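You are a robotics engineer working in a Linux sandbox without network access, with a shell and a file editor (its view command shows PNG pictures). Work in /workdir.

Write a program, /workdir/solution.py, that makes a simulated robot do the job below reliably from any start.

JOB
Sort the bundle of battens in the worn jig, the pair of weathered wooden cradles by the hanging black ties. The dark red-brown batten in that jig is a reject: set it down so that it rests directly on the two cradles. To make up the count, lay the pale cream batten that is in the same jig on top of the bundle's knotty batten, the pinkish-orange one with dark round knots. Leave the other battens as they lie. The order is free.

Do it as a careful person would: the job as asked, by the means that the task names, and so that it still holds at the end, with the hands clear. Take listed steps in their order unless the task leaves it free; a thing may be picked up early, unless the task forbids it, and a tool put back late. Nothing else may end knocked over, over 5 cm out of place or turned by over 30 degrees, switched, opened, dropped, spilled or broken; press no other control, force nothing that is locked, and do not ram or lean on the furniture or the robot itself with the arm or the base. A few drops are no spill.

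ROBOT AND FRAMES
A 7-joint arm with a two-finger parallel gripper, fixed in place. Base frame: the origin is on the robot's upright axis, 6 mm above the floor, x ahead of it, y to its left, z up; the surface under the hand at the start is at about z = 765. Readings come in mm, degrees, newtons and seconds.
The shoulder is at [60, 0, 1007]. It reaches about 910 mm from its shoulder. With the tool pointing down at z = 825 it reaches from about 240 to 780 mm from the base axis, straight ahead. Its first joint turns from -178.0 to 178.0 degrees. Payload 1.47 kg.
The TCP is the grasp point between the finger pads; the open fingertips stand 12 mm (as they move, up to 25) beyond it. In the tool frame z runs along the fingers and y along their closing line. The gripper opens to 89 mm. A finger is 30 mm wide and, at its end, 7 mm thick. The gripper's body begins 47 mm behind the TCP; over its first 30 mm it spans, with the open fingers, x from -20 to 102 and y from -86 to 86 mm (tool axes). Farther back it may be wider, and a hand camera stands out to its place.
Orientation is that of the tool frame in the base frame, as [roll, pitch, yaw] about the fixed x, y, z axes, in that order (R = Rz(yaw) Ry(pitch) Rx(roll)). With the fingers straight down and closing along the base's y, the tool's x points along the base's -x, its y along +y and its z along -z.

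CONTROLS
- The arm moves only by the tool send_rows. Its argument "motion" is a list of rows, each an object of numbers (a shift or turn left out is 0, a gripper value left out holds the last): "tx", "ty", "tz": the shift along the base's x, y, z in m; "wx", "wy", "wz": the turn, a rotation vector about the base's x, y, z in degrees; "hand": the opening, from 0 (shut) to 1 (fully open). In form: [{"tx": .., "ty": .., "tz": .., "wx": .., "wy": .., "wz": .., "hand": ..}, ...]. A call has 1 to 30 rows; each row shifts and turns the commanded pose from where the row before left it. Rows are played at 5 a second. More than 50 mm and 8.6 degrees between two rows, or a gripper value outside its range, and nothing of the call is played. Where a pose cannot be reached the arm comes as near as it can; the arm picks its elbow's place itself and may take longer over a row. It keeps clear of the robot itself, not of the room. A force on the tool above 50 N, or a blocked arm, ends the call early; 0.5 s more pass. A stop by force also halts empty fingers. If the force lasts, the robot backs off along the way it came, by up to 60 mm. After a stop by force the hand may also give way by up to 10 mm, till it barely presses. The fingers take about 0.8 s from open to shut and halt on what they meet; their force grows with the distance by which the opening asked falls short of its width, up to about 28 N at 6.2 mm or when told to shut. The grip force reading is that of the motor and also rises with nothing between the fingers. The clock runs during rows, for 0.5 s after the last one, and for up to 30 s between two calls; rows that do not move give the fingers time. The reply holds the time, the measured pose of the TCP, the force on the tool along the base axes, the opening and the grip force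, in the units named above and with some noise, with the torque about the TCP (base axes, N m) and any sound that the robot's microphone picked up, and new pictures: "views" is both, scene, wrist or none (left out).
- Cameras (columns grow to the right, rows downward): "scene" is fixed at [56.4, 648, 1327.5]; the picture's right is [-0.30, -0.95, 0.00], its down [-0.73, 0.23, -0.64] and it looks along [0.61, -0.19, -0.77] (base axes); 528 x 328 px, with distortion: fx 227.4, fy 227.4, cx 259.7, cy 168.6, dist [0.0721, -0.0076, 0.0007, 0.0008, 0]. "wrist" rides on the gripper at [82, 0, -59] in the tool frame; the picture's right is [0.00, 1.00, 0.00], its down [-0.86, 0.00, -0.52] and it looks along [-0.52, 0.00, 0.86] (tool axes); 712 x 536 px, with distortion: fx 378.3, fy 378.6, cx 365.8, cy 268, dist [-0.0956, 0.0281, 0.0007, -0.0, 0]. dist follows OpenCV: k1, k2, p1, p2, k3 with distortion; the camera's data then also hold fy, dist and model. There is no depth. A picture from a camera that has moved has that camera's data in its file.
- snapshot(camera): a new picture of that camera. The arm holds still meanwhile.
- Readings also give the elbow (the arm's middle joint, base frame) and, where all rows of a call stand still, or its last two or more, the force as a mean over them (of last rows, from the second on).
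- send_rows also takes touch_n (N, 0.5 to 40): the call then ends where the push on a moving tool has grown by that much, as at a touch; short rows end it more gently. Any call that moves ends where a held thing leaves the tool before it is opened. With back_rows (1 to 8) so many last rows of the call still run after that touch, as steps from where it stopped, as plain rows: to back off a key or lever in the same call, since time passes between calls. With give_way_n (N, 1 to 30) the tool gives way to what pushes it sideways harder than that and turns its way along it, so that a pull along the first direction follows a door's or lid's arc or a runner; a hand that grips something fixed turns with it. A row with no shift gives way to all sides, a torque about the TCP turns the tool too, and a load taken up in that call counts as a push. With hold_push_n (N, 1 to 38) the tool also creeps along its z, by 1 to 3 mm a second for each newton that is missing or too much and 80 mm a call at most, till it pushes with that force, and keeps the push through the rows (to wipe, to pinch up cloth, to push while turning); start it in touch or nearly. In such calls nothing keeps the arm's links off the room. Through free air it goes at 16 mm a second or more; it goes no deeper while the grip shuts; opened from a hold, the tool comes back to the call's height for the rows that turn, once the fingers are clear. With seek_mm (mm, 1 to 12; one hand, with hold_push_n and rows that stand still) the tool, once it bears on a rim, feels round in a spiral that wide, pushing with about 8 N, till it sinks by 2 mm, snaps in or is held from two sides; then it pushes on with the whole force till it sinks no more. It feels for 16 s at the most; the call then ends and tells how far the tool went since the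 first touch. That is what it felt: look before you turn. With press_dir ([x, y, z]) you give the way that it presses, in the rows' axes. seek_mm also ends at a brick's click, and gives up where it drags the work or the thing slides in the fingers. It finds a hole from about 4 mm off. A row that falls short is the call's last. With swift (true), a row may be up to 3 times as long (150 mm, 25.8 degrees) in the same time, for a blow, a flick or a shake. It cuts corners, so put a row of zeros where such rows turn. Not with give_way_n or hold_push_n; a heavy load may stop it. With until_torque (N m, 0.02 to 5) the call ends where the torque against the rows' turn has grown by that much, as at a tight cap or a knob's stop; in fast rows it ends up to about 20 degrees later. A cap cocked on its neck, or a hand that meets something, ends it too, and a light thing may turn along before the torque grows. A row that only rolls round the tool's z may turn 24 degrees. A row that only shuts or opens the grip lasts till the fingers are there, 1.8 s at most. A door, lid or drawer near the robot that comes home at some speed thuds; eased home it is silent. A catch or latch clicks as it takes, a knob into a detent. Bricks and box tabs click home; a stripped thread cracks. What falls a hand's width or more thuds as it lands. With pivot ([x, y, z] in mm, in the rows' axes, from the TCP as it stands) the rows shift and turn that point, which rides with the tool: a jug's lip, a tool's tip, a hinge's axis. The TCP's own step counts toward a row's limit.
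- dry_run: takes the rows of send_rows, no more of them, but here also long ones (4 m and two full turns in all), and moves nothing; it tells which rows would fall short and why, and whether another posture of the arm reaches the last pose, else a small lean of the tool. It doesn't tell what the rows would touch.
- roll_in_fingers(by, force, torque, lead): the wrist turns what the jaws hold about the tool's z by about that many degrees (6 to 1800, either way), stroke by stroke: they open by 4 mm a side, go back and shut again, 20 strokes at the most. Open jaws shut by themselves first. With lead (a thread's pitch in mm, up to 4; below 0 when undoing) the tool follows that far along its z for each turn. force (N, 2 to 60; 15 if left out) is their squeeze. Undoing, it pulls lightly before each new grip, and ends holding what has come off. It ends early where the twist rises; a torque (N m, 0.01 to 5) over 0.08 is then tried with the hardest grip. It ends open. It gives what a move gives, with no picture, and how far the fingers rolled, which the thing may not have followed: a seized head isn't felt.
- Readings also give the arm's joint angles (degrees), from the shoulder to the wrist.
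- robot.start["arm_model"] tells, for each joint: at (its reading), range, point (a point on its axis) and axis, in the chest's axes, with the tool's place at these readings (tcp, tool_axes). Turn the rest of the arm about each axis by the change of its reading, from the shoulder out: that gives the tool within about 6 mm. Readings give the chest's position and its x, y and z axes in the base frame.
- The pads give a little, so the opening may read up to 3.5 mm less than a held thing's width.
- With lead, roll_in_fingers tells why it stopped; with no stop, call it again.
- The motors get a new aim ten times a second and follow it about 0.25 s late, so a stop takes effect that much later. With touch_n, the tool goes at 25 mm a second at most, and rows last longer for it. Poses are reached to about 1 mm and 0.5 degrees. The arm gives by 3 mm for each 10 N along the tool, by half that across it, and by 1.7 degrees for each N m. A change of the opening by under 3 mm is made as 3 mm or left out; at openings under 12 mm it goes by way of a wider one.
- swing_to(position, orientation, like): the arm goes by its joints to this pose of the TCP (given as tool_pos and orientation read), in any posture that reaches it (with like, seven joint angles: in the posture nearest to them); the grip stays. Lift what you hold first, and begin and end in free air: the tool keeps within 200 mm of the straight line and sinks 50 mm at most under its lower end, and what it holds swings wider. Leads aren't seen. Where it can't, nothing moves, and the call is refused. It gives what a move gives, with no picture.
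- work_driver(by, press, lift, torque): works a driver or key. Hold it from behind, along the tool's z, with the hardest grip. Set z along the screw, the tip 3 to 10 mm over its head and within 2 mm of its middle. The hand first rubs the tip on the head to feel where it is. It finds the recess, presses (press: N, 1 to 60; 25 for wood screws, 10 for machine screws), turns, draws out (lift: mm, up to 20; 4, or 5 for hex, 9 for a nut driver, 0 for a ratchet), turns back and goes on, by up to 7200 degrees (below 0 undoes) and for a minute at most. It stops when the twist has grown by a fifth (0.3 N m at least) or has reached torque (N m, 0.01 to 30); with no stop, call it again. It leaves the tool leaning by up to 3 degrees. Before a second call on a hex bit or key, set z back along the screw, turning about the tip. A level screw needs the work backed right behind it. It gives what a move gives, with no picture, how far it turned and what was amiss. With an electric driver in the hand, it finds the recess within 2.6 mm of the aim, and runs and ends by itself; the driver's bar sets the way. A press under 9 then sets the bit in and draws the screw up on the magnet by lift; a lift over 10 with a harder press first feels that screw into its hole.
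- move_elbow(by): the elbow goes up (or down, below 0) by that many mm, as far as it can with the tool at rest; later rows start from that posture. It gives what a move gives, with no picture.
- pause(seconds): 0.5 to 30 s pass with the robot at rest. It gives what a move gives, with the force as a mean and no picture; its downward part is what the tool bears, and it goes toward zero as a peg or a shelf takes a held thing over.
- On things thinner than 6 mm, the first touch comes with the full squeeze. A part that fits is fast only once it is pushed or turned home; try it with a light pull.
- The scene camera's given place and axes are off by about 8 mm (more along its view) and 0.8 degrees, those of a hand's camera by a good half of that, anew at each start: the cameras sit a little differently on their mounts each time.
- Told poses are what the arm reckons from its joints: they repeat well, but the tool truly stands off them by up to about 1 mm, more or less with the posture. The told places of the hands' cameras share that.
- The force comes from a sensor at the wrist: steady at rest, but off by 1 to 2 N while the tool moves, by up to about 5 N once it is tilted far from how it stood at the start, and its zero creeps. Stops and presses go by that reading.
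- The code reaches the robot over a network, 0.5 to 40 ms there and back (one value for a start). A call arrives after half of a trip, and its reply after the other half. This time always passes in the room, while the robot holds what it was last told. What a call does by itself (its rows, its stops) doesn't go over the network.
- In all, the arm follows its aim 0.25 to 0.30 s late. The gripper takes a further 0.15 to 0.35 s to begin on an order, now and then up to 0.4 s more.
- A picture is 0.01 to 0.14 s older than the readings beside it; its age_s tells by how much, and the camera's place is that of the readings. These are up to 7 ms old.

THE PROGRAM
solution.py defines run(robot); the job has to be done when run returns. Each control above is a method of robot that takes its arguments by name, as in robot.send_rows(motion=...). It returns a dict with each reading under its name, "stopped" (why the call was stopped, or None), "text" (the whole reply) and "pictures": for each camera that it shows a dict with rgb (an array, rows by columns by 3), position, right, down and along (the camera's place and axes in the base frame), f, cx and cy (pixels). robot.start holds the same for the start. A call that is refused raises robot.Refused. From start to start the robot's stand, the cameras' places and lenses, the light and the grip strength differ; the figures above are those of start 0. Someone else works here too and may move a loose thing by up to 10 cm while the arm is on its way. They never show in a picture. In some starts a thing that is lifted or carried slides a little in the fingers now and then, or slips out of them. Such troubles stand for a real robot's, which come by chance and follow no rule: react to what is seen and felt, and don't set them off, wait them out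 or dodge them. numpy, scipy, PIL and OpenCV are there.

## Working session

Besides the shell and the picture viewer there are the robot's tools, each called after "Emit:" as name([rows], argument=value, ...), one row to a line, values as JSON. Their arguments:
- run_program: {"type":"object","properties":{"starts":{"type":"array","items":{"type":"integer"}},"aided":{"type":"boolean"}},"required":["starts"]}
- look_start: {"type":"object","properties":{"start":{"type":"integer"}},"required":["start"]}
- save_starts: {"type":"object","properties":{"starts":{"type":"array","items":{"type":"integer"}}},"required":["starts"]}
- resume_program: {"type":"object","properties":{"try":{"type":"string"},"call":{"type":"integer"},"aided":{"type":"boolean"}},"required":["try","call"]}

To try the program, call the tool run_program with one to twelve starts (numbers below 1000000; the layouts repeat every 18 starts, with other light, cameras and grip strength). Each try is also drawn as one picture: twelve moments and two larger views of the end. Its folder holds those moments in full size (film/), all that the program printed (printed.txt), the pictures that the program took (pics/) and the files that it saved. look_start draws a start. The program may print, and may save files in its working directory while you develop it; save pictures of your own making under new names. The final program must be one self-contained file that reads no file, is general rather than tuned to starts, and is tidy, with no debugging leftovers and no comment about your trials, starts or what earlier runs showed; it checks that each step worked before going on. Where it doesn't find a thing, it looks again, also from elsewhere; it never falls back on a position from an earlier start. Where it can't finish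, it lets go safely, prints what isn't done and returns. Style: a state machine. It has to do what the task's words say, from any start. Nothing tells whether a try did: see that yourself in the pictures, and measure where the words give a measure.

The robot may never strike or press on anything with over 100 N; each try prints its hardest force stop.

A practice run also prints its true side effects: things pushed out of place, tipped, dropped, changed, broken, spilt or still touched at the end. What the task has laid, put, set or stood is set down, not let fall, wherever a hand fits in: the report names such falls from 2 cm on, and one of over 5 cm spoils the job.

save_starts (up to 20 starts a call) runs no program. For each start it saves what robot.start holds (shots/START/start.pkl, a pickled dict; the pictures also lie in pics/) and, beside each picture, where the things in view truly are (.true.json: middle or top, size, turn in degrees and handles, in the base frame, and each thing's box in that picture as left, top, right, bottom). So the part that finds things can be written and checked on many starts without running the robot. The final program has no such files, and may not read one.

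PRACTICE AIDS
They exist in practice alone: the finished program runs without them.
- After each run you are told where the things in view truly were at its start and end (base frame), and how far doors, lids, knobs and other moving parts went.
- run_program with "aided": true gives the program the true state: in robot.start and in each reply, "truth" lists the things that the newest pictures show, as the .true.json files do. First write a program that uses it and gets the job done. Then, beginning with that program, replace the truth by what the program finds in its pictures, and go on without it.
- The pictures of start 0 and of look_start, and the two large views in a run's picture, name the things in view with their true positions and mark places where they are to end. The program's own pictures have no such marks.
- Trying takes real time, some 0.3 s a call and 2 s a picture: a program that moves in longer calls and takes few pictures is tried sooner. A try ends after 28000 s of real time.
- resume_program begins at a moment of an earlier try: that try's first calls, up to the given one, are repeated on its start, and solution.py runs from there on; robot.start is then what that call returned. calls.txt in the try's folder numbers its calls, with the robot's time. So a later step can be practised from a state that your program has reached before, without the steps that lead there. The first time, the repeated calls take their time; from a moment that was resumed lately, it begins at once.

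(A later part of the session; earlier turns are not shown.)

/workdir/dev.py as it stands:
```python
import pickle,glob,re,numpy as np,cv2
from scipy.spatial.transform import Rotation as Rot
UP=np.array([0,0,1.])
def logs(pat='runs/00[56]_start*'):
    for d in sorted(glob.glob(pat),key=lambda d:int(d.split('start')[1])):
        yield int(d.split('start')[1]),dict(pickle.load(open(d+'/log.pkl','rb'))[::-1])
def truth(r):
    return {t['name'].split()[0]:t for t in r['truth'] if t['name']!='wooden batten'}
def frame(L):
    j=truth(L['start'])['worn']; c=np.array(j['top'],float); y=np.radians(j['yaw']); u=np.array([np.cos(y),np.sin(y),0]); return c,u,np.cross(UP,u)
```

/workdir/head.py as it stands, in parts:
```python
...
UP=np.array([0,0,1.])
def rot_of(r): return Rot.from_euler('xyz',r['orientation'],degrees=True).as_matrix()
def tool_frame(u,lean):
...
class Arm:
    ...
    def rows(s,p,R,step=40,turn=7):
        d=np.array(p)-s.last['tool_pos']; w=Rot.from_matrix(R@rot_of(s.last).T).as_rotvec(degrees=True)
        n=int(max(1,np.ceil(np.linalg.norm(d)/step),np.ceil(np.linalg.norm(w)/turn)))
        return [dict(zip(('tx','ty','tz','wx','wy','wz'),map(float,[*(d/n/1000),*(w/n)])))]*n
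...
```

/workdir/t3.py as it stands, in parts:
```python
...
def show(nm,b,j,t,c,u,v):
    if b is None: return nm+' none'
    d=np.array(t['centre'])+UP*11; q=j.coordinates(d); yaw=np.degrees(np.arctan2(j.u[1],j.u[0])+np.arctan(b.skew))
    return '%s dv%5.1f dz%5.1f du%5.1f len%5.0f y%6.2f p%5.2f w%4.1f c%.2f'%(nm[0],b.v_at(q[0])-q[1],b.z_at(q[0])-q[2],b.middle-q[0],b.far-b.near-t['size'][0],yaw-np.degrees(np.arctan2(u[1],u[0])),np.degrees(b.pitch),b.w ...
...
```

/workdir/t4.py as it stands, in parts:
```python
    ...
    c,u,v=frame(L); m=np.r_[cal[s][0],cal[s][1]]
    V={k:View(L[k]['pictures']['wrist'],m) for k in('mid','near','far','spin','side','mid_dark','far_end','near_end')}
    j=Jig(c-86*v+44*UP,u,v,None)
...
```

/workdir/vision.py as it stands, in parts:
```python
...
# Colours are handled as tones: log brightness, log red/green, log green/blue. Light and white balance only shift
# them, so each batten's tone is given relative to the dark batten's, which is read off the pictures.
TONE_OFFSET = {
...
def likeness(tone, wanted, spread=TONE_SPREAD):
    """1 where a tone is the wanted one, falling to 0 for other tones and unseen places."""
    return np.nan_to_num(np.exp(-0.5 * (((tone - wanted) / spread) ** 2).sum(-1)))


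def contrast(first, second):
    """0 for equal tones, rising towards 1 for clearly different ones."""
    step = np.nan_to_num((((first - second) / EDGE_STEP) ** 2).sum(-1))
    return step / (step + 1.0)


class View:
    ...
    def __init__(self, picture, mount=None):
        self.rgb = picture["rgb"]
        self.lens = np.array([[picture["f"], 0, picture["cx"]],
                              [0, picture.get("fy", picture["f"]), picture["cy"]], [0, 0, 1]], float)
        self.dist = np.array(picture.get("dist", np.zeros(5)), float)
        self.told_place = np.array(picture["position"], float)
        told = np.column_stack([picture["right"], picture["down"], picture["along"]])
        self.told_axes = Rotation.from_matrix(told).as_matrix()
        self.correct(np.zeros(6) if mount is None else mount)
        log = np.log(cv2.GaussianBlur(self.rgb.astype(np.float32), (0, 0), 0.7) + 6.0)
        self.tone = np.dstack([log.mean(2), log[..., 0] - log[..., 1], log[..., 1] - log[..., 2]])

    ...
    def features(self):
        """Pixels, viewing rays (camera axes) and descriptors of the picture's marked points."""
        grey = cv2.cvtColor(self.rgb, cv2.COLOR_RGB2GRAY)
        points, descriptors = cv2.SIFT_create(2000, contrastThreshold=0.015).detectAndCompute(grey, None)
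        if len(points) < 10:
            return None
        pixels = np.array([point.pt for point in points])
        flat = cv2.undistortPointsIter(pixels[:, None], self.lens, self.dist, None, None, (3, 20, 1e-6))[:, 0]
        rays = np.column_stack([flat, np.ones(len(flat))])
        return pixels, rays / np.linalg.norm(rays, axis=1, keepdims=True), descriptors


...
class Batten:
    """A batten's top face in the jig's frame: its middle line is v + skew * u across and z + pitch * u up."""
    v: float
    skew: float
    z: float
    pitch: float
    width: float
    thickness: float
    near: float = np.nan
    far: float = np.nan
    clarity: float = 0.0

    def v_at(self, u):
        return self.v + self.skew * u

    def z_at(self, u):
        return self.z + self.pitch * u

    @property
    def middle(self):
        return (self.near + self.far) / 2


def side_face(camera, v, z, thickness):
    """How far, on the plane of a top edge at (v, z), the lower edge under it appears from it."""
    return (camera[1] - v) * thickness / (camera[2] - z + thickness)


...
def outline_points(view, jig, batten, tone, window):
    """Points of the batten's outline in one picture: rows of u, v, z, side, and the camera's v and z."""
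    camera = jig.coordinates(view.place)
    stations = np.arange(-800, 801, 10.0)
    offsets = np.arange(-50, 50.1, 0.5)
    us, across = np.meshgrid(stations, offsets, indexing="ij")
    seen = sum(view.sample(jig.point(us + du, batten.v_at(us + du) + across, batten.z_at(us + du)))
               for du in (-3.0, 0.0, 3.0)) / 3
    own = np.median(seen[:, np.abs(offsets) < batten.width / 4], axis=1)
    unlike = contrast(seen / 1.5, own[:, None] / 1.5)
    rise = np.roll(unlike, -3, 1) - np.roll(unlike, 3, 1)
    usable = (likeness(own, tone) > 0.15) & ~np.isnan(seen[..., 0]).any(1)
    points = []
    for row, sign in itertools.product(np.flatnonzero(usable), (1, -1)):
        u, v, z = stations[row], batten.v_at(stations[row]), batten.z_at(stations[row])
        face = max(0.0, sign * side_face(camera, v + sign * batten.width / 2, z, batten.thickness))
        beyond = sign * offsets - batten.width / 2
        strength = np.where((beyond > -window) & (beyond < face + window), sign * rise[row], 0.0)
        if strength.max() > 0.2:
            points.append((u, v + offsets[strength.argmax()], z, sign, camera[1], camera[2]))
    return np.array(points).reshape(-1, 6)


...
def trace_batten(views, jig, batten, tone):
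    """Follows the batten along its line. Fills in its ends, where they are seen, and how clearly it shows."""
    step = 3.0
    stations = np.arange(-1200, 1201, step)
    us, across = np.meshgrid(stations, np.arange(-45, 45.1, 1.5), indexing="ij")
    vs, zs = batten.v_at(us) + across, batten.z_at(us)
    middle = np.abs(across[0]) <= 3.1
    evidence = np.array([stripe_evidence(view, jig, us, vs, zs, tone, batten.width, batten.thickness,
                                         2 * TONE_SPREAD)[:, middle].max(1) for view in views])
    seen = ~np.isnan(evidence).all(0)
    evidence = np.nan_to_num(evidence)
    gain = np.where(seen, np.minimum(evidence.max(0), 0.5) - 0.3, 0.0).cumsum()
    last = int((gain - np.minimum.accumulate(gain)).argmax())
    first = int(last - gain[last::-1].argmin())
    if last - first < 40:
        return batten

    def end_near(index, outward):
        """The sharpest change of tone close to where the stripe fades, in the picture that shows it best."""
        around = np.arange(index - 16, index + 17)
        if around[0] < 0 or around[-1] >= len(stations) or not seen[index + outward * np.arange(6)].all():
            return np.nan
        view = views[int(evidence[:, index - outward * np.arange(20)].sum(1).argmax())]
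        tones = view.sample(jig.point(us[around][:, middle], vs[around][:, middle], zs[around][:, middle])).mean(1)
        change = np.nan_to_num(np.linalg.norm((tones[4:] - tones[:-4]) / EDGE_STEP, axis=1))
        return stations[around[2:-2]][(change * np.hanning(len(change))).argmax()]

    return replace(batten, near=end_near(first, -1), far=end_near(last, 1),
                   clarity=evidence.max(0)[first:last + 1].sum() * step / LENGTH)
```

```bash
cd /workdir && cat > solution.py <<'EOF'
"""Sorts the bundle in the jig: the pale batten goes on top of the knotty one, the dark one onto the bare cradles.

The bundle is found by its stripes. The battens are then measured with the hand camera from several sides, and one is
moved at a time: gripped at its middle, carried low and set down by touch. After every move, and after anything
unexpected, all is measured again, and the next step is planned from what is seen. Lengths are in mm.
"""
import itertools
from dataclasses import dataclass, replace
from enum import Enum, auto

import cv2
import numpy as np
from scipy import ndimage
from scipy.optimize import least_squares
from scipy.spatial.transform import Rotation

UP = np.array([0.0, 0.0, 1.0])

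# Nominal sizes. They seed the searches; places, heights and lengths are measured.
WIDTH, THICKNESS, LENGTH = 32.0, 22.0, 1280.0
BEVEL = 3.0                     # a top face looks this much narrower than the batten is
BUNDLE_WIDTH = 3 * (WIDTH + 1)
BUNDLE_LEVEL = 870.0
JIG_WIDTH = 260.0

# Colours are handled as tones: log brightness, log red/green, log green/blue. Light and white balance only shift
# them, so each batten's tone is given relative to the dark batten's, which is read off the pictures.
TONE_OFFSET = {
    "dark": np.array([0.0, 0.0, 0.0]),
    "knotty": np.array([0.26, -0.065, 0.07]),
    "pale": np.array([0.62, -0.335, -0.07]),
}
TONE_SPREAD = np.array([0.2, 0.075, 0.09])
EDGE_STEP = np.array([0.16, 0.06, 0.07])
MIN_STRIPES = 100.0             # length over which the bundle's stripes have to show
MIN_CLARITY = 0.4

# The arm and its hand.
SHOULDER = np.array([60.0, 0.0, 1007.0])
WRIST_BACK, WRIST_ASIDE, MAX_STRETCH = 247.0, 76.0, 638.0
TIP_REACH, FINGER_WIDTH, FULL_OPENING = 25.0, 30.0, 89.0

# Handling.
TIP_MARGIN = 3.0                # the fingertips stay this far above a gripped batten's underside
FINGER_ROOM = 35.0              # gap that is kept beside a batten
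JAW_PLAY = 12.0                 # gap between a batten and each open finger
CLEARANCE = 22.0                # gap under a carried batten
MIN_WEIGHT = 2.0                # N
MAX_IMBALANCE = 40.0            # how far from the expected place a lifted batten's weight may act
MAX_TRIES, MAX_SURVEYS = 5, 16

# Holds, from the plainest to the one that reaches farthest: the hand's lean (degrees), and the grip's distance from
# the batten's middle. The far ones do not balance a batten, and only serve to draw it nearer.
HOLDS = ((0, 0), (5, 0), (10, 0), (15, 0), (20, 0), (20, 15), (25, 15), (30, 20), (35, 25))
FAR_HOLDS = ((20, 60), (20, 100), (20, 140), (20, 180))

# Places of the hand camera in the jig's frame, with the hand's lean, roll and spin (degrees).
OVERHEAD = ((0, 80, 385), 31, 0, 0)
LOOKS_ALONG = (((0, 80, 385), 60, 0, 0), ((0, 80, 385), 2, 0, 0))
SURVEY_LOOKS = (OVERHEAD, ((170, 80, 385), 52, 0, 0), ((-380, 80, 385), 20, 0, 0),
                ((0, -100, 355), 31, 20, 0), ((0, 0, 385), 31, 0, 60))
SAFE_HEIGHT = 250.0             # above the bundle: the hand clears the cradles' posts


# ---------------------------------------------------------------------------------------------------------- geometry

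def unit(vector):
    return vector / np.linalg.norm(vector)


def heading(degrees):
    return np.array([np.cos(np.radians(degrees)), np.sin(np.radians(degrees)), 0.0])


def turn(vector_degrees):
    return Rotation.from_rotvec(vector_degrees, degrees=True).as_matrix()


def hand_axes(along, lean):
    """Tool axes with the jaws across `along` and the fingers pointing down, leaning forward by `lean` degrees."""
    across = unit(np.cross(UP, along))
    return turn(-lean * across) @ np.column_stack([along, -across, np.cross(across, along)])


def stretch(place, axes):
    """How far the arm has to stretch for this pose of the tool."""
    wrist = place - WRIST_BACK * axes[:, 2] - SHOULDER
    along = wrist @ axes[:, 2]
    return np.hypot(np.linalg.norm(wrist - along * axes[:, 2]) - WRIST_ASIDE, along)


def within_reach(place, axes):
    """The place, drawn towards the shoulder on its level until the arm gets there with ease."""
    inward = unit((SHOULDER - place) * [1, 1, 0])
    for distance in range(0, 400, 5):
        if stretch(place + distance * inward, axes) < MAX_STRETCH - 10:
            break
    return place + distance * inward


@dataclass
class Jig:
    """The jig's frame: u along the bundle, v across it towards the free part of the cradles, z up.
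    The origin is the middle of the knotty batten's top. `tone` is the dark batten's."""
    origin: np.ndarray
    u: np.ndarray
    tone: np.ndarray

    @property
    def axes(self):
        return np.column_stack([self.u, np.cross(UP, self.u), UP])

    def point(self, u, v, z):
        return self.origin + np.stack(np.broadcast_arrays(u, v, z), axis=-1) @ self.axes.T

    def coordinates(self, point):
        return (point - self.origin) @ self.axes


@dataclass
class Batten:
    """A batten's top face in the jig's frame: its middle line is v + skew * u across and z + pitch * u up."""
    v: float
    skew: float
    z: float
    pitch: float
    width: float
    thickness: float
    near: float = np.nan
    far: float = np.nan
    clarity: float = 0.0

    def v_at(self, u):
        return self.v + self.skew * u

    def z_at(self, u):
        return self.z + self.pitch * u

    @property
    def middle(self):
        """Halfway between the ends; by the nominal length if only one of them is seen."""
        if np.isnan(self.near):
            return self.far - LENGTH / 2
        return self.near + LENGTH / 2 if np.isnan(self.far) else (self.near + self.far) / 2

    @property
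    def ends(self):
        return self.middle + np.array([-LENGTH, LENGTH]) / 2

    @property
    def span(self):
        """The least and the greatest v that it covers."""
        sides = self.v_at(self.ends)
        return sides.min() - self.width / 2, sides.max() + self.width / 2

    @property
    def top(self):
        return self.z_at(self.ends).max()

    def covers(self, other):
        low, high = self.span
        return self.z > other.z and low + BEVEL < other.span[1] and high - BEVEL > other.span[0]

    def direction(self, jig):
        return unit(jig.axes @ [1.0, self.skew, self.pitch])

    def point(self, jig, u):
        return jig.point(u, self.v_at(u), self.z_at(u))


# ------------------------------------------------------------------------------------------------------------ vision

def ramp(value, low, high):
    return np.nan_to_num(np.clip((value - low) / (high - low), 0.0, 1.0))


def likeness(tone, wanted, spread=TONE_SPREAD):
    """1 where a tone is the wanted one, falling to 0 for other tones and unseen places."""
    return np.nan_to_num(np.exp(-0.5 * (((tone - wanted) / spread) ** 2).sum(-1)))


def contrast(first, second):
    """0 for equal tones, rising towards 1 for clearly different ones."""
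    step = np.nan_to_num((((first - second) / EDGE_STEP) ** 2).sum(-1))
    return step / (step + 1.0)


def robust(errors):
    """Residuals for a least-squares fit that is not swayed by outliers."""
    return np.sign(errors) * np.sqrt(np.log1p(errors ** 2))


class View:
    """A picture with its camera. `opening` is the gripper's, for a picture that has the fingers in it."""

    def __init__(self, picture, opening=None):
        self.rgb = picture["rgb"]
        self.opening = opening
        self.lens = np.array([[picture["f"], 0, picture["cx"]],
                              [0, picture.get("fy", picture["f"]), picture["cy"]], [0, 0, 1]], float)
        self.dist = np.array(picture.get("dist", np.zeros(5)), float)
        self.place = self.told_place = np.array(picture["position"], float)
        told = np.column_stack([picture["right"], picture["down"], picture["along"]])
        self.axes = self.told_axes = Rotation.from_matrix(told).as_matrix()
        log = np.log(cv2.GaussianBlur(self.rgb.astype(np.float32), (0, 0), 0.7) + 6.0)
        self.tone = np.dstack([log.mean(2), log[..., 0] - log[..., 1], log[..., 1] - log[..., 2]])

    def corrected(self, mount):
        """The camera's place and axes if it is off its told pose by `mount`: a shift and a turn (degrees)."""
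        return self.told_place + self.told_axes @ mount[:3], self.told_axes @ turn(mount[3:])

    def correct(self, mount):
        self.place, self.axes = self.corrected(mount)

    def sample(self, points):
        """The tones seen at a 2-D array of points of the room; NaN outside the picture and behind the fingers."""
        local = ((points - self.place) @ self.axes).astype(np.float32)
        depth = np.maximum(local[..., 2], 1.0)
        x, y = local[..., 0] / depth, local[..., 1] / depth
        r2 = np.minimum(x * x + y * y, 4.0)
        k1, k2, p1, p2, k3 = self.dist[:5]
        gain = 1 + r2 * (k1 + r2 * (k2 + r2 * k3))
        column = (x * gain + 2 * p1 * x * y + p2 * (r2 + 2 * x * x)) * self.lens[0, 0] + self.lens[0, 2]
        row = (y * gain + 2 * p2 * x * y + p1 * (r2 + 2 * y * y)) * self.lens[1, 1] + self.lens[1, 2]
        column[r2 >= 4.0] = -10
        if self.opening is not None:
            column[(y > 0.12) & (np.abs(x) > 0.3 * self.opening / FULL_OPENING)] = -10
        return cv2.remap(self.tone, column.astype(np.float32), row.astype(np.float32), cv2.INTER_LINEAR,
                         borderMode=cv2.BORDER_CONSTANT, borderValue=(np.nan,) * 3)

    def features(self):
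        """Pixels, viewing rays (camera axes) and descriptors of the picture's marked points."""
        grey = cv2.cvtColor(self.rgb, cv2.COLOR_RGB2GRAY)
        points, descriptors = cv2.SIFT_create(2500, contrastThreshold=0.015).detectAndCompute(grey, None)
        if len(points) < 10:
            return None
        pixels = np.array([point.pt for point in points])
        flat = cv2.undistortPointsIter(pixels[:, None], self.lens, self.dist, None, None, (3, 20, 1e-6))[:, 0]
        rays = np.column_stack([flat, np.ones(len(flat))])
        return pixels, rays / np.linalg.norm(rays, axis=1, keepdims=True), descriptors


def matching_rays(views):
    """For each pair of pictures: their numbers, and the rays of the points that both show."""
    features = [(number, found) for number, view in enumerate(views) if (found := view.features())]
    for (i, (pixels_i, rays_i, marks_i)), (j, (pixels_j, rays_j, marks_j)) in itertools.combinations(features, 2):
        matches = [(best.queryIdx, best.trainIdx) for best, second in cv2.BFMatcher().knnMatch(marks_i, marks_j, k=2)
                   if best.distance < 0.75 * second.distance
                   and np.linalg.norm(pixels_i[best.queryIdx] - pixels_j[best.trainIdx]) > 3]
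        if len(matches) >= 10 and np.linalg.norm(views[i].place - views[j].place) > 30:
            first, second = np.array(matches).T
            yield i, j, rays_i[first], rays_j[second]


def calibrate(views):
    """Finds how the hand camera sits off its told pose: rays to the same point from two places have to meet."""
    mount_leeway = np.array([3.0, 3.0, 6.0, 0.4, 0.4, 0.4])
    pose_leeway = np.array([0.4, 0.4, 0.4, 0.04, 0.04, 0.04])

    def misses(change, pairs):
        cameras = [view.corrected(change[:6] * mount_leeway + own * pose_leeway)
                   for view, own in zip(views, change[6:].reshape(-1, 6))]
        for i, j, first, second in pairs:
            first, second = first @ cameras[i][1].T, second @ cameras[j][1].T
            base = unit(cameras[j][0] - cameras[i][0])
            normal = np.cross(base, first)
            scale = np.sqrt((normal ** 2).sum(1) + (np.cross(base, second) ** 2).sum(1))
            yield (normal * second).sum(1) / scale * views[i].lens[0, 0]

    def cost(change):
        return np.r_[0.7 * robust(np.concatenate(list(misses(change, kept))) / noise), change]

    pairs = list(matching_rays(views))
    change = np.zeros(6 + 6 * len(views))
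    for gate, noise in ((10.0, 2.0), (2.0, 0.5), (1.0, 0.4)) if pairs else ():
        kept = [(i, j, first[np.abs(miss) < gate], second[np.abs(miss) < gate])
                for (i, j, first, second), miss in zip(pairs, misses(change, pairs))]
        change = least_squares(cost, change, max_nfev=20).x
    return change[:6] * mount_leeway


def find_bundle(view):
    """Looks for the long stripes of the bundle: knotty, yellow and dark side by side. Returns a rough jig frame."""
    cell, half, stride = 4.0, 1400.0, 5
    ticks = np.arange(-half, half + 1, cell)
    x, y = np.meshgrid(ticks, ticks)
    layers = [view.sample(np.dstack([x, y, np.full_like(x, BUNDLE_LEVEL + rise)])) for rise in (0, THICKNESS)]
    along, across = np.meshgrid(ticks[::stride], ticks, indexing="ij")
    spacing = int(round(WIDTH / cell))

    def stripes(yaw):
        u, v = heading(yaw), heading(yaw + 90)
        maps = [((along * u[k] + across * v[k] + half) / cell).astype(np.float32) for k in (0, 1)]
        lower, upper = (cv2.remap(layer, *maps, cv2.INTER_LINEAR, borderValue=(np.nan,) * 3) for layer in layers)
        yellow, upper = (sum(np.roll(tone, k, 1) for k in range(-2, 3)) / 5 for tone in (lower, upper))
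        for side in (1, -1):
            knotty, dark = np.roll(yellow, side * spacing, 1), np.roll(upper, -side * (spacing + 1), 1)
            match = (ramp(yellow[..., 2] - dark[..., 2], 0.05, 0.25) * ramp(yellow[..., 2] - knotty[..., 2], 0.0, 0.18)
                     * ramp(knotty[..., 0] - dark[..., 0], 0.03, 0.2) * ramp(dark[..., 1] - yellow[..., 1], 0.0, 0.07)
                     * ramp(knotty[..., 1] - yellow[..., 1], -0.15, -0.04) * ramp(dark[..., 1], 0.08, 0.2))
            column = int(match.sum(0).argmax())
            yield match[:, column].sum(), yaw, side, column, match[:, column], dark[:, column]

    def best(yaws):
        return max((found for yaw in yaws for found in stripes(yaw)), key=lambda found: found[0])

    yaw = best(np.arange(0, 180, 2.0))[1]
    score, yaw, side, column, match, tones = best(yaw + np.arange(-1.5, 1.6, 0.5))
    if score * stride * cell < MIN_STRIPES:
        return None
    showing = match > 0.25 * match.max()
    middle = np.percentile(along[showing, 0], (3, 97)).mean()
    origin = heading(yaw) * middle + heading(yaw + 90) * (ticks[column] - side * WIDTH) + UP * BUNDLE_LEVEL
    return Jig(origin, side * heading(yaw), np.median(tones[showing], axis=0))


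def side_face(camera, v, z, thickness):
    """How far, on the plane of a top edge at (v, z), the lower edge under it appears from it."""
    return (camera[1] - v) * thickness / (camera[2] - z + thickness)


def stripe_evidence(view, jig, us, vs, zs, tone, width, thickness, spread=TONE_SPREAD):
    """How much each place of a (u, v) grid looks like the middle of a batten's top of this tone; NaN where unseen.
    The grid's v rises evenly along its rows."""
    camera = jig.coordinates(view.place)
    step = vs[0, 1] - vs[0, 0]
    half = (width - BEVEL) / 2
    seen = view.sample(jig.point(us, vs, zs))
    inside = ndimage.uniform_filter1d(likeness(seen, tone, spread), int((width - 6) / step) | 1, axis=1)
    reach = max(1, int(round(2.0 / step)))
    edges = contrast(np.roll(seen, reach, 1), np.roll(seen, -reach, 1))
    edges = ndimage.convolve1d(edges, np.array([0.25, 0.5, 0.25]), axis=1)
    rows, columns = np.indices(edges.shape)

    def edge_at(offset):
        return ndimage.map_coordinates(edges, [rows, columns + offset / step], order=1)

    outline = []
    for sign in (1, -1):
        face = np.maximum(0.0, sign * side_face(camera, vs + sign * half, zs, thickness))
        outline.append(np.maximum(edge_at(sign * half), edge_at(sign * (half + face))))
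    return np.where(np.isnan(seen[..., 0]), np.nan, inside * np.sqrt(outline[0] * outline[1]))


def search_batten(views, jig, tone, across, heights, pitches, width, thickness):
    """Tries the straight lines within these ranges and returns the one that looks most like the batten."""
    us, vs = np.meshgrid(np.arange(-800, 801, 20.0), np.arange(across[0] - 100, across[1] + 100, 2.0), indexing="ij")
    zs = np.arange(heights[0], heights[1] + 1, 4.0)
    evidence = np.array([np.nansum([stripe_evidence(view, jig, us, vs, z, tone, width, thickness) for view in views],
                                   axis=0) for z in zs])
    columns = np.flatnonzero((vs[0] >= across[0]) & (vs[0] <= across[1]))
    best_score, best = 0.0, None
    for skew, pitch in itertools.product(np.arange(-0.15, 0.151, 0.005), pitches):
        total = np.zeros((len(zs), len(columns)))
        for row, u in enumerate(us[:, 0]):
            levels = np.clip(np.arange(len(zs)) + int(round(pitch * u / 4.0)), 0, len(zs) - 1)
            total += evidence[levels, row][:, np.clip(columns + int(round(skew * u / 2.0)), 0, vs.shape[1] - 1)]
        total *= 1.0 - 2.0 * abs(pitch)
        if total.max() > best_score:
            level, column = np.unravel_index(total.argmax(), total.shape)
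            best_score, best = total.max(), Batten(vs[0, columns[column]], skew, zs[level], pitch, width, thickness)
    return best


def outline_points(view, jig, batten, tone, window):
    """Points of the batten's outline in one picture: rows of u, v, z, side, and the camera's v and z."""
    camera = jig.coordinates(view.place)
    stations = np.arange(-800, 801, 10.0)
    offsets = np.arange(-50, 50.1, 0.5)
    half = (batten.width - BEVEL) / 2
    us, across = np.meshgrid(stations, offsets, indexing="ij")
    seen = sum(view.sample(jig.point(us + du, batten.v_at(us + du) + across, batten.z_at(us + du)))
               for du in (-3.0, 0.0, 3.0)) / 3
    own = np.median(seen[:, np.abs(offsets) < half / 2], axis=1)
    unlike = contrast(seen / 1.5, own[:, None] / 1.5)
    rise = np.roll(unlike, -3, 1) - np.roll(unlike, 3, 1)
    usable = (likeness(own, tone) > 0.15) & ~np.isnan(seen[..., 0]).any(1)
    points = []
    for row, sign in itertools.product(np.flatnonzero(usable), (1, -1)):
        u, v, z = stations[row], batten.v_at(stations[row]), batten.z_at(stations[row])
        face = max(0.0, sign * side_face(camera, v + sign * half, z, batten.thickness))
        beyond = sign * offsets - half
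        strength = np.where((beyond > -window) & (beyond < face + window), sign * rise[row], 0.0)
        if strength.max() > 0.2:
            points.append((u, v + offsets[strength.argmax()], z, sign, camera[1], camera[2]))
    return np.array(points).reshape(-1, 6)


def fit_batten(views, jig, batten, tone):
    """Fits the batten's line to its outline in all pictures."""
    names, leeway = ("v", "skew", "z", "pitch", "width"), np.array([20.0, 0.05, 10.0, 0.004, 2.0])
    seed = np.array([getattr(batten, name) for name in names])

    def moved(change):
        return replace(batten, **dict(zip(names, seed + change * leeway)))

    def cost(change):
        trial = moved(change)
        edge = trial.v_at(u) + sign * (trial.width - BEVEL) / 2
        upper, lower = (camera_v + (edge - camera_v) * (camera_z - z) / (camera_z - trial.z_at(u) + drop) - v
                        for drop in (0.0, trial.thickness))
        # Where a side face shows, the outline may be its upper or its lower edge, and counts for less.
        face = np.maximum(0.0, sign * (lower - upper))
        return np.r_[robust((upper + sign * face / 2) / (2.0 + 1.5 * face)), change]

    change = np.zeros(5)
    for window in (7.0, 5.0):
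        points = np.vstack([outline_points(view, jig, moved(change), tone, window) for view in views])
        if len(points) < 12:
            return None
        u, v, z, sign, camera_v, camera_z = points.T
        change = least_squares(cost, change).x
    return replace(moved(change), width=batten.width)


def evidence_along(view, jig, batten, tone, stations):
    """For each station on the batten's line: how much it looks like the batten, in any light; NaN where unseen."""
    us, across = np.meshgrid(stations, np.arange(-45, 45.1, 1.5), indexing="ij")
    evidence = stripe_evidence(view, jig, us, batten.v_at(us) + across, batten.z_at(us), tone,
                               batten.width, batten.thickness, 2 * TONE_SPREAD)
    return evidence[:, np.abs(across[0]) < 4].max(1)


def trace_batten(views, jig, batten, tone):
    """Follows the batten along its line. Fills in its ends, where they are seen, and how clearly it shows."""
    step = 3.0
    stations = np.arange(-1300, 1301, step)
    evidence = np.array([evidence_along(view, jig, batten, tone, stations) for view in views])
    seen = ~np.isnan(evidence).all(0)
    evidence = np.nan_to_num(evidence)
    gain = np.where(seen, np.minimum(evidence.max(0), 0.5) - 0.27, -0.01).cumsum()
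    last = int((gain - np.minimum.accumulate(gain)).argmax())
    first = int(last - gain[last::-1].argmin())
    if last - first < 40:
        return batten

    def end_near(index, outward):
        """The sharp change of tone close to where the stripe fades, in the picture that shows it best."""
        around = np.arange(index - 16, index + 17)
        if around[0] < 0 or around[-1] >= len(stations) or not seen[index + outward * np.arange(6)].all():
            return np.nan
        view = views[int(evidence[:, index - outward * np.arange(20)].sum(1).argmax())]
        us, across = np.meshgrid(stations[around], np.arange(-4, 5, 2.0), indexing="ij")
        tones = view.sample(jig.point(us, batten.v_at(us) + across, batten.z_at(us))).mean(1)
        change = contrast(tones[4:], tones[:-4])
        return stations[around[2:-2]][(change * np.hanning(len(change))).argmax()]

    return replace(batten, near=end_near(first, -1), far=end_near(last, 1),
                   clarity=evidence.max(0)[first:last + 1].sum() * step / LENGTH)


def measure_batten(views, jig, name, across, heights, pitches=(0.0,), faces=((WIDTH, THICKNESS),)):
    """Finds a batten within these ranges of v and z, lying on one of these faces. None if it does not show."""
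    tone = jig.tone + TONE_OFFSET[name]
    found = []
    for width, thickness in faces:
        batten = search_batten(views, jig, tone, across, heights, pitches, width, thickness)
        batten = batten and fit_batten(views, jig, batten, tone)
        batten = batten and trace_batten(views, jig, batten, tone)
        if batten and batten.clarity > MIN_CLARITY and np.isfinite(batten.middle):
            found.append(batten)
    return max(found, key=lambda batten: batten.clarity, default=None)


def shows_batten(view, jig, name, batten):
    """Whether a close picture shows the batten on the line where it was measured."""
    stations = jig.coordinates(view.place)[0] + np.arange(-150, 151, 3.0)
    evidence = evidence_along(view, jig, batten, jig.tone + TONE_OFFSET[name], stations)
    evidence = evidence[~np.isnan(evidence)]
    return evidence.size > 0 and evidence.mean() > 0.25


# --------------------------------------------------------------------------------------------------------------- arm

class Arm:
    """The robot's controls, in terms of tool poses. `reading` is the newest reply."""

    def __init__(self, robot):
        self.robot = robot
        self.reading = robot.start
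        self.camera_offset = (np.array(robot.start["pictures"]["wrist"]["position"]) - self.place) @ self.axes

    @property
    def place(self):
        return np.array(self.reading["tool_pos"], float)

    @property
    def axes(self):
        return Rotation.from_euler("xyz", self.reading["orientation"], degrees=True).as_matrix()

    @property
    def opening(self):
        return self.reading["grip_width"]

    def way_to(self, place, axes):
        """The shift and the turn (degrees) from the tool's pose to this one."""
        return place - self.place, Rotation.from_matrix(axes @ self.axes.T).as_rotvec(degrees=True)

    def move(self, place, axes=None, step=35.0, **options):
        """Moves in a straight line, `step` at a row. Returns False if the motion was stopped."""
        shift, rotation = self.way_to(place, self.axes if axes is None else axes)
        count = int(max(1, np.ceil(np.linalg.norm(shift) / step), np.ceil(np.linalg.norm(rotation) / 7)))
        row = dict(zip(("tx", "ty", "tz", "wx", "wy", "wz"), (np.r_[shift / 1000, rotation] / count).tolist()))
        for done in range(0, count, 30):
            self.reading = self.robot.send_rows(motion=[row] * min(30, count - done), **options)
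            if self.reading["stopped"]:
                return False
        return True

    def settle(self, place, axes, step=35.0):
        """Moves there and trims what is left of the way. Returns whether the pose was reached."""
        for _ in range(4):
            if not self.move(place, axes, step):
                return False
            shift, rotation = (np.linalg.norm(part) for part in self.way_to(place, axes))
            if shift < 0.8 and rotation < 0.1:
                break
        return shift < 3.0 and rotation < 0.8

    def swing(self, place, axes):
        """Goes to a high pose by the joints, with the elbow up and the wrist far from its limits."""
        bearing = np.degrees(np.arctan2(place[1], place[0] - SHOULDER[0]))
        wrist = (bearing - np.degrees(np.arctan2(axes[1, 0], axes[0, 0])) + 180) % 360 - 180
        try:
            self.reading = self.robot.swing_to(
                position=place.tolist(), orientation=Rotation.from_matrix(axes).as_euler("xyz", degrees=True).tolist(),
                like=[float(bearing), -10, 0, 110, 0, 80, float(wrist)])
        except self.robot.Refused:
            self.move(place, axes)

    def feel_down(self, distance, force):
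        """Goes down slowly. Returns whether something was touched within this distance."""
        return not self.move(self.place - distance * UP, step=2.0, touch_n=force)

    def set_opening(self, width):
        self.reading = self.robot.send_rows(motion=[{"hand": min(1.0, width / FULL_OPENING)}])

    def load(self):
        """The force and the torque on the tool at rest."""
        self.reading = self.robot.pause(seconds=0.6)
        return np.array(self.reading["wrist_force"]), np.array(self.reading["torque"])

    def view(self, camera="wrist"):
        picture = self.robot.snapshot(camera=camera)["pictures"][camera]
        return View(picture, self.opening if camera == "wrist" else None)


# --------------------------------------------------------------------------------------------------------------- job

class State(Enum):
    FIND_JIG = auto()
    CENTRE_ON_BUNDLE = auto()
    SURVEY = auto()
    PLAN = auto()
    APPROACH = auto()
    FEEL_HEIGHT = auto()
    GRIP = auto()
    DRAW_NEARER = auto()
    LIFT = auto()
    CARRY = auto()
    SET_DOWN = auto()
    LET_GO = auto()
    REPORT = auto()
    END = auto()


@dataclass
class Move:
    """The plan for one batten: where it lies, where it is to lie, and how the hand holds it."""
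    name: str
    batten: Batten
    goal: Batten
    lean: float
    offset: float
    lifts: bool

    @property
    def depth(self):
        return self.batten.thickness - TIP_MARGIN

    def pose(self, jig, batten, height):
        """The tool's pose with the fingertips at this height over the top of the batten, or of its goal."""
        axes = hand_axes(batten.direction(jig), self.lean)
        height += FINGER_WIDTH / 2 * np.sin(np.radians(self.lean))
        return batten.point(jig, batten.middle - self.offset) + height * UP - TIP_REACH * axes[:, 2], axes


class Job:
    """The state machine. Each state is a method that does one step, checks it and returns the next state."""

    def __init__(self, robot):
        self.robot = robot
        self.arm = Arm(robot)
        self.overviews = self.look_around()
        self.jig = None
        self.mount = None
        self.battens = dict.fromkeys(("knotty", "pale", "dark"))
        self.tries = dict.fromkeys(("pale", "dark"), 0)
        self.surveys = 0
        self.misses = 0
        self.move = None
        self.empty_load = None
        self.holding = False

    def run(self):
        state, refusals = State.FIND_JIG, 0
        while state is not State.END:
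            try:
                state = getattr(self, state.name.lower())()
            except self.robot.Refused as refusal:
                print(f"{state.name} was refused: {refusal}")
                refusals += 1
                if refusals > 4 or self.jig is None:
                    state = State.REPORT
                else:
                    state = State.SET_DOWN if self.holding and state is not State.SET_DOWN else State.LET_GO

    # Looking.

    def look_around(self):
        """Pictures to look for the bundle in, from more and more places."""
        yield View(self.robot.start["pictures"]["scene"])
        yield View(self.robot.start["pictures"]["wrist"], FULL_OPENING)
        self.rise()
        for bearing in (0, -45, 45, -90, 90):
            self.arm.swing(520 * heading(bearing) + (BUNDLE_LEVEL + 430) * UP, hand_axes(heading(bearing), 35))
            yield self.arm.view()
            yield self.arm.view("scene")

    def rise(self):
        """Takes the hand up, clear of the jig."""
        level = (self.jig.origin[2] if self.jig else BUNDLE_LEVEL) + SAFE_HEIGHT + 20
        place = self.arm.place
        if place[2] < level - 20:
            self.arm.move(within_reach(np.r_[place[:2], level], self.arm.axes))

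    def look_from(self, camera, lean, roll, spin):
        axes = turn(roll * self.jig.u) @ turn(spin * UP) @ hand_axes(self.jig.u, lean)
        self.arm.swing(within_reach(self.jig.point(*camera) - axes @ self.arm.camera_offset, axes), axes)
        return self.arm.view()

    def find_jig(self):
        for view in self.overviews:
            if jig := find_bundle(view):
                self.jig = jig
                return State.CENTRE_ON_BUNDLE
        return State.REPORT

    def centre_on_bundle(self):
        """Looks at the bundle from above and along it, and ties the jig's frame to the knotty batten."""
        self.rise()
        views = [self.look_from(*OVERHEAD)]
        jig = find_bundle(views[0])
        if jig is None or jig.u @ self.jig.u < 0.95:
            return State.FIND_JIG
        views += [self.look_from(*look) for look in LOOKS_ALONG]
        knotty = measure_batten(views, jig, "knotty", (-20, 20), (0, 0))
        if knotty is None:
            return State.FIND_JIG
        self.jig = Jig(jig.point(knotty.middle, knotty.v_at(knotty.middle), 0), unit(jig.axes @ [1, knotty.skew, 0]),
                       jig.tone)
        return State.SURVEY

    def survey(self):
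        """Measures the three battens. If one does not show, the next survey is made from other places."""
        if self.surveys == MAX_SURVEYS:
            return State.REPORT
        self.surveys += 1
        self.rise()
        self.arm.set_opening(FULL_OPENING)
        aside = ((0, 0, 0), (60, -50, 30), (-50, 50, -20))[self.misses % 3]
        views = [self.look_from(np.add(camera, aside), *angles) for camera, *angles in SURVEY_LOOKS]
        if self.mount is None:
            self.mount = calibrate(views)
        for view in views:
            view.correct(self.mount)
        for name in ("pale", "dark"):
            self.battens[name] = measure_batten(
                views, self.jig, name, (-WIDTH, JIG_WIDTH), (-2.5 * THICKNESS, 3.5 * THICKNESS),
                (0.0, -0.03, 0.03, -0.06, 0.06), ((WIDTH, THICKNESS), (THICKNESS, WIDTH)))
        if not self.battens["knotty"] or not self.lying_on("knotty"):
            self.battens["knotty"] = measure_batten(views, self.jig, "knotty", (-25, 25), (-30, 30))
        self.misses = 0 if all(self.battens.values()) else self.misses + 1
        if 0 < self.misses < 3:
            return State.SURVEY
        return State.PLAN if self.battens["knotty"] else State.REPORT

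    # Planning.

    def lying_on(self, name):
        """The names of the movable battens that lie over this one."""
        return [other for other in self.tries
                if other != name and self.battens[other] and self.battens[other].covers(self.battens[name])]

    def obstacles(self, name):
        """The span and the top of the bundle and of the other movable batten."""
        knotty = self.battens["knotty"]
        found = [((knotty.span[0], knotty.span[0] + BUNDLE_WIDTH), knotty.top)]
        return found + [(self.battens[other].span, self.battens[other].top)
                        for other in self.tries if other != name and self.battens[other]]

    def is_done(self, name):
        batten, knotty = self.battens[name], self.battens["knotty"]
        if not batten or not knotty or abs(batten.middle - knotty.middle) > LENGTH / 6:
            return False
        gap = batten.z_at(batten.ends) - batten.thickness - knotty.z_at(batten.ends)
        if name == "pale":
            aside = batten.v_at(batten.ends) - knotty.v_at(batten.ends)
            return bool(np.abs(gap.mean()) < THICKNESS / 2 and np.abs(aside).max() < WIDTH / 3)
        low, high = batten.span
        alone = all(low > span[1] - BEVEL or high < span[0] + BEVEL for span, _ in self.obstacles(name))
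        return bool(alone and -3 * THICKNESS < gap.mean() < -1.5 * THICKNESS)

    def free_place(self, name):
        """The batten as it would lie on the bare cradles, close to the bundle but with room for the fingers."""
        batten, knotty = self.battens[name], self.battens["knotty"]
        spans = [span for span, _ in self.obstacles(name)]
        for room in (FINGER_ROOM, 0.7 * FINGER_ROOM):
            for low in sorted(span[1] + room for span in spans):
                high = low + batten.width
                if spans[0][1] < low and all(low > span[1] + room - 1 or high < span[0] - room for span in spans):
                    if high < JIG_WIDTH - FINGER_ROOM:
                        return replace(knotty, v=(low + high) / 2, z=knotty.z - 2 * THICKNESS + batten.thickness,
                                       pitch=0.0, width=batten.width, thickness=batten.thickness)
        return None

    def goal_of(self, name):
        batten, knotty = self.battens[name], self.battens["knotty"]
        if name == "dark" or "dark" in self.lying_on("knotty"):
            return self.free_place(name)
        return replace(knotty, z=knotty.z + batten.thickness, pitch=0.0, width=batten.width, thickness=batten.thickness)

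    def reaches(self, move):
        poses = (move.pose(self.jig, move.batten, CLEARANCE), move.pose(self.jig, move.goal, CLEARANCE))
        return all(stretch(*pose) <= MAX_STRETCH for pose in poses)

    def plan_move(self, name):
        """The plainest hold that reaches both places; else one that draws the batten nearer; else None."""
        batten, goal = self.battens[name], self.goal_of(name)
        moves = [Move(name, batten, goal, lean, offset, True) for lean, offset in HOLDS if goal]
        if nearer := self.free_place(name):
            moves += [Move(name, batten, replace(nearer, z=batten.z), lean, offset, False) for lean, offset in FAR_HOLDS]
        return next(filter(self.reaches, moves), None)

    def plan(self):
        """The pale batten goes first, as that frees the cradles, unless the dark one lies in its way."""
        waiting = [name for name in ("pale", "dark") if self.battens[name] and not self.is_done(name)]
        if "dark" in self.lying_on("knotty"):
            waiting.reverse()
        for name in waiting:
            if self.tries[name] < MAX_TRIES and not self.lying_on(name):
                self.move = self.plan_move(name)
                if self.move:
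                    self.tries[name] += 1
                    return State.APPROACH
        return State.REPORT

    # Handling.

    def pose_over_batten(self, height):
        return self.move.pose(self.jig, self.move.batten, height)

    def give_way(self, reason):
        """Ends a try: what is held is put down, and everything is measured again."""
        print(f"{self.move.name} batten: {reason}; looking again")
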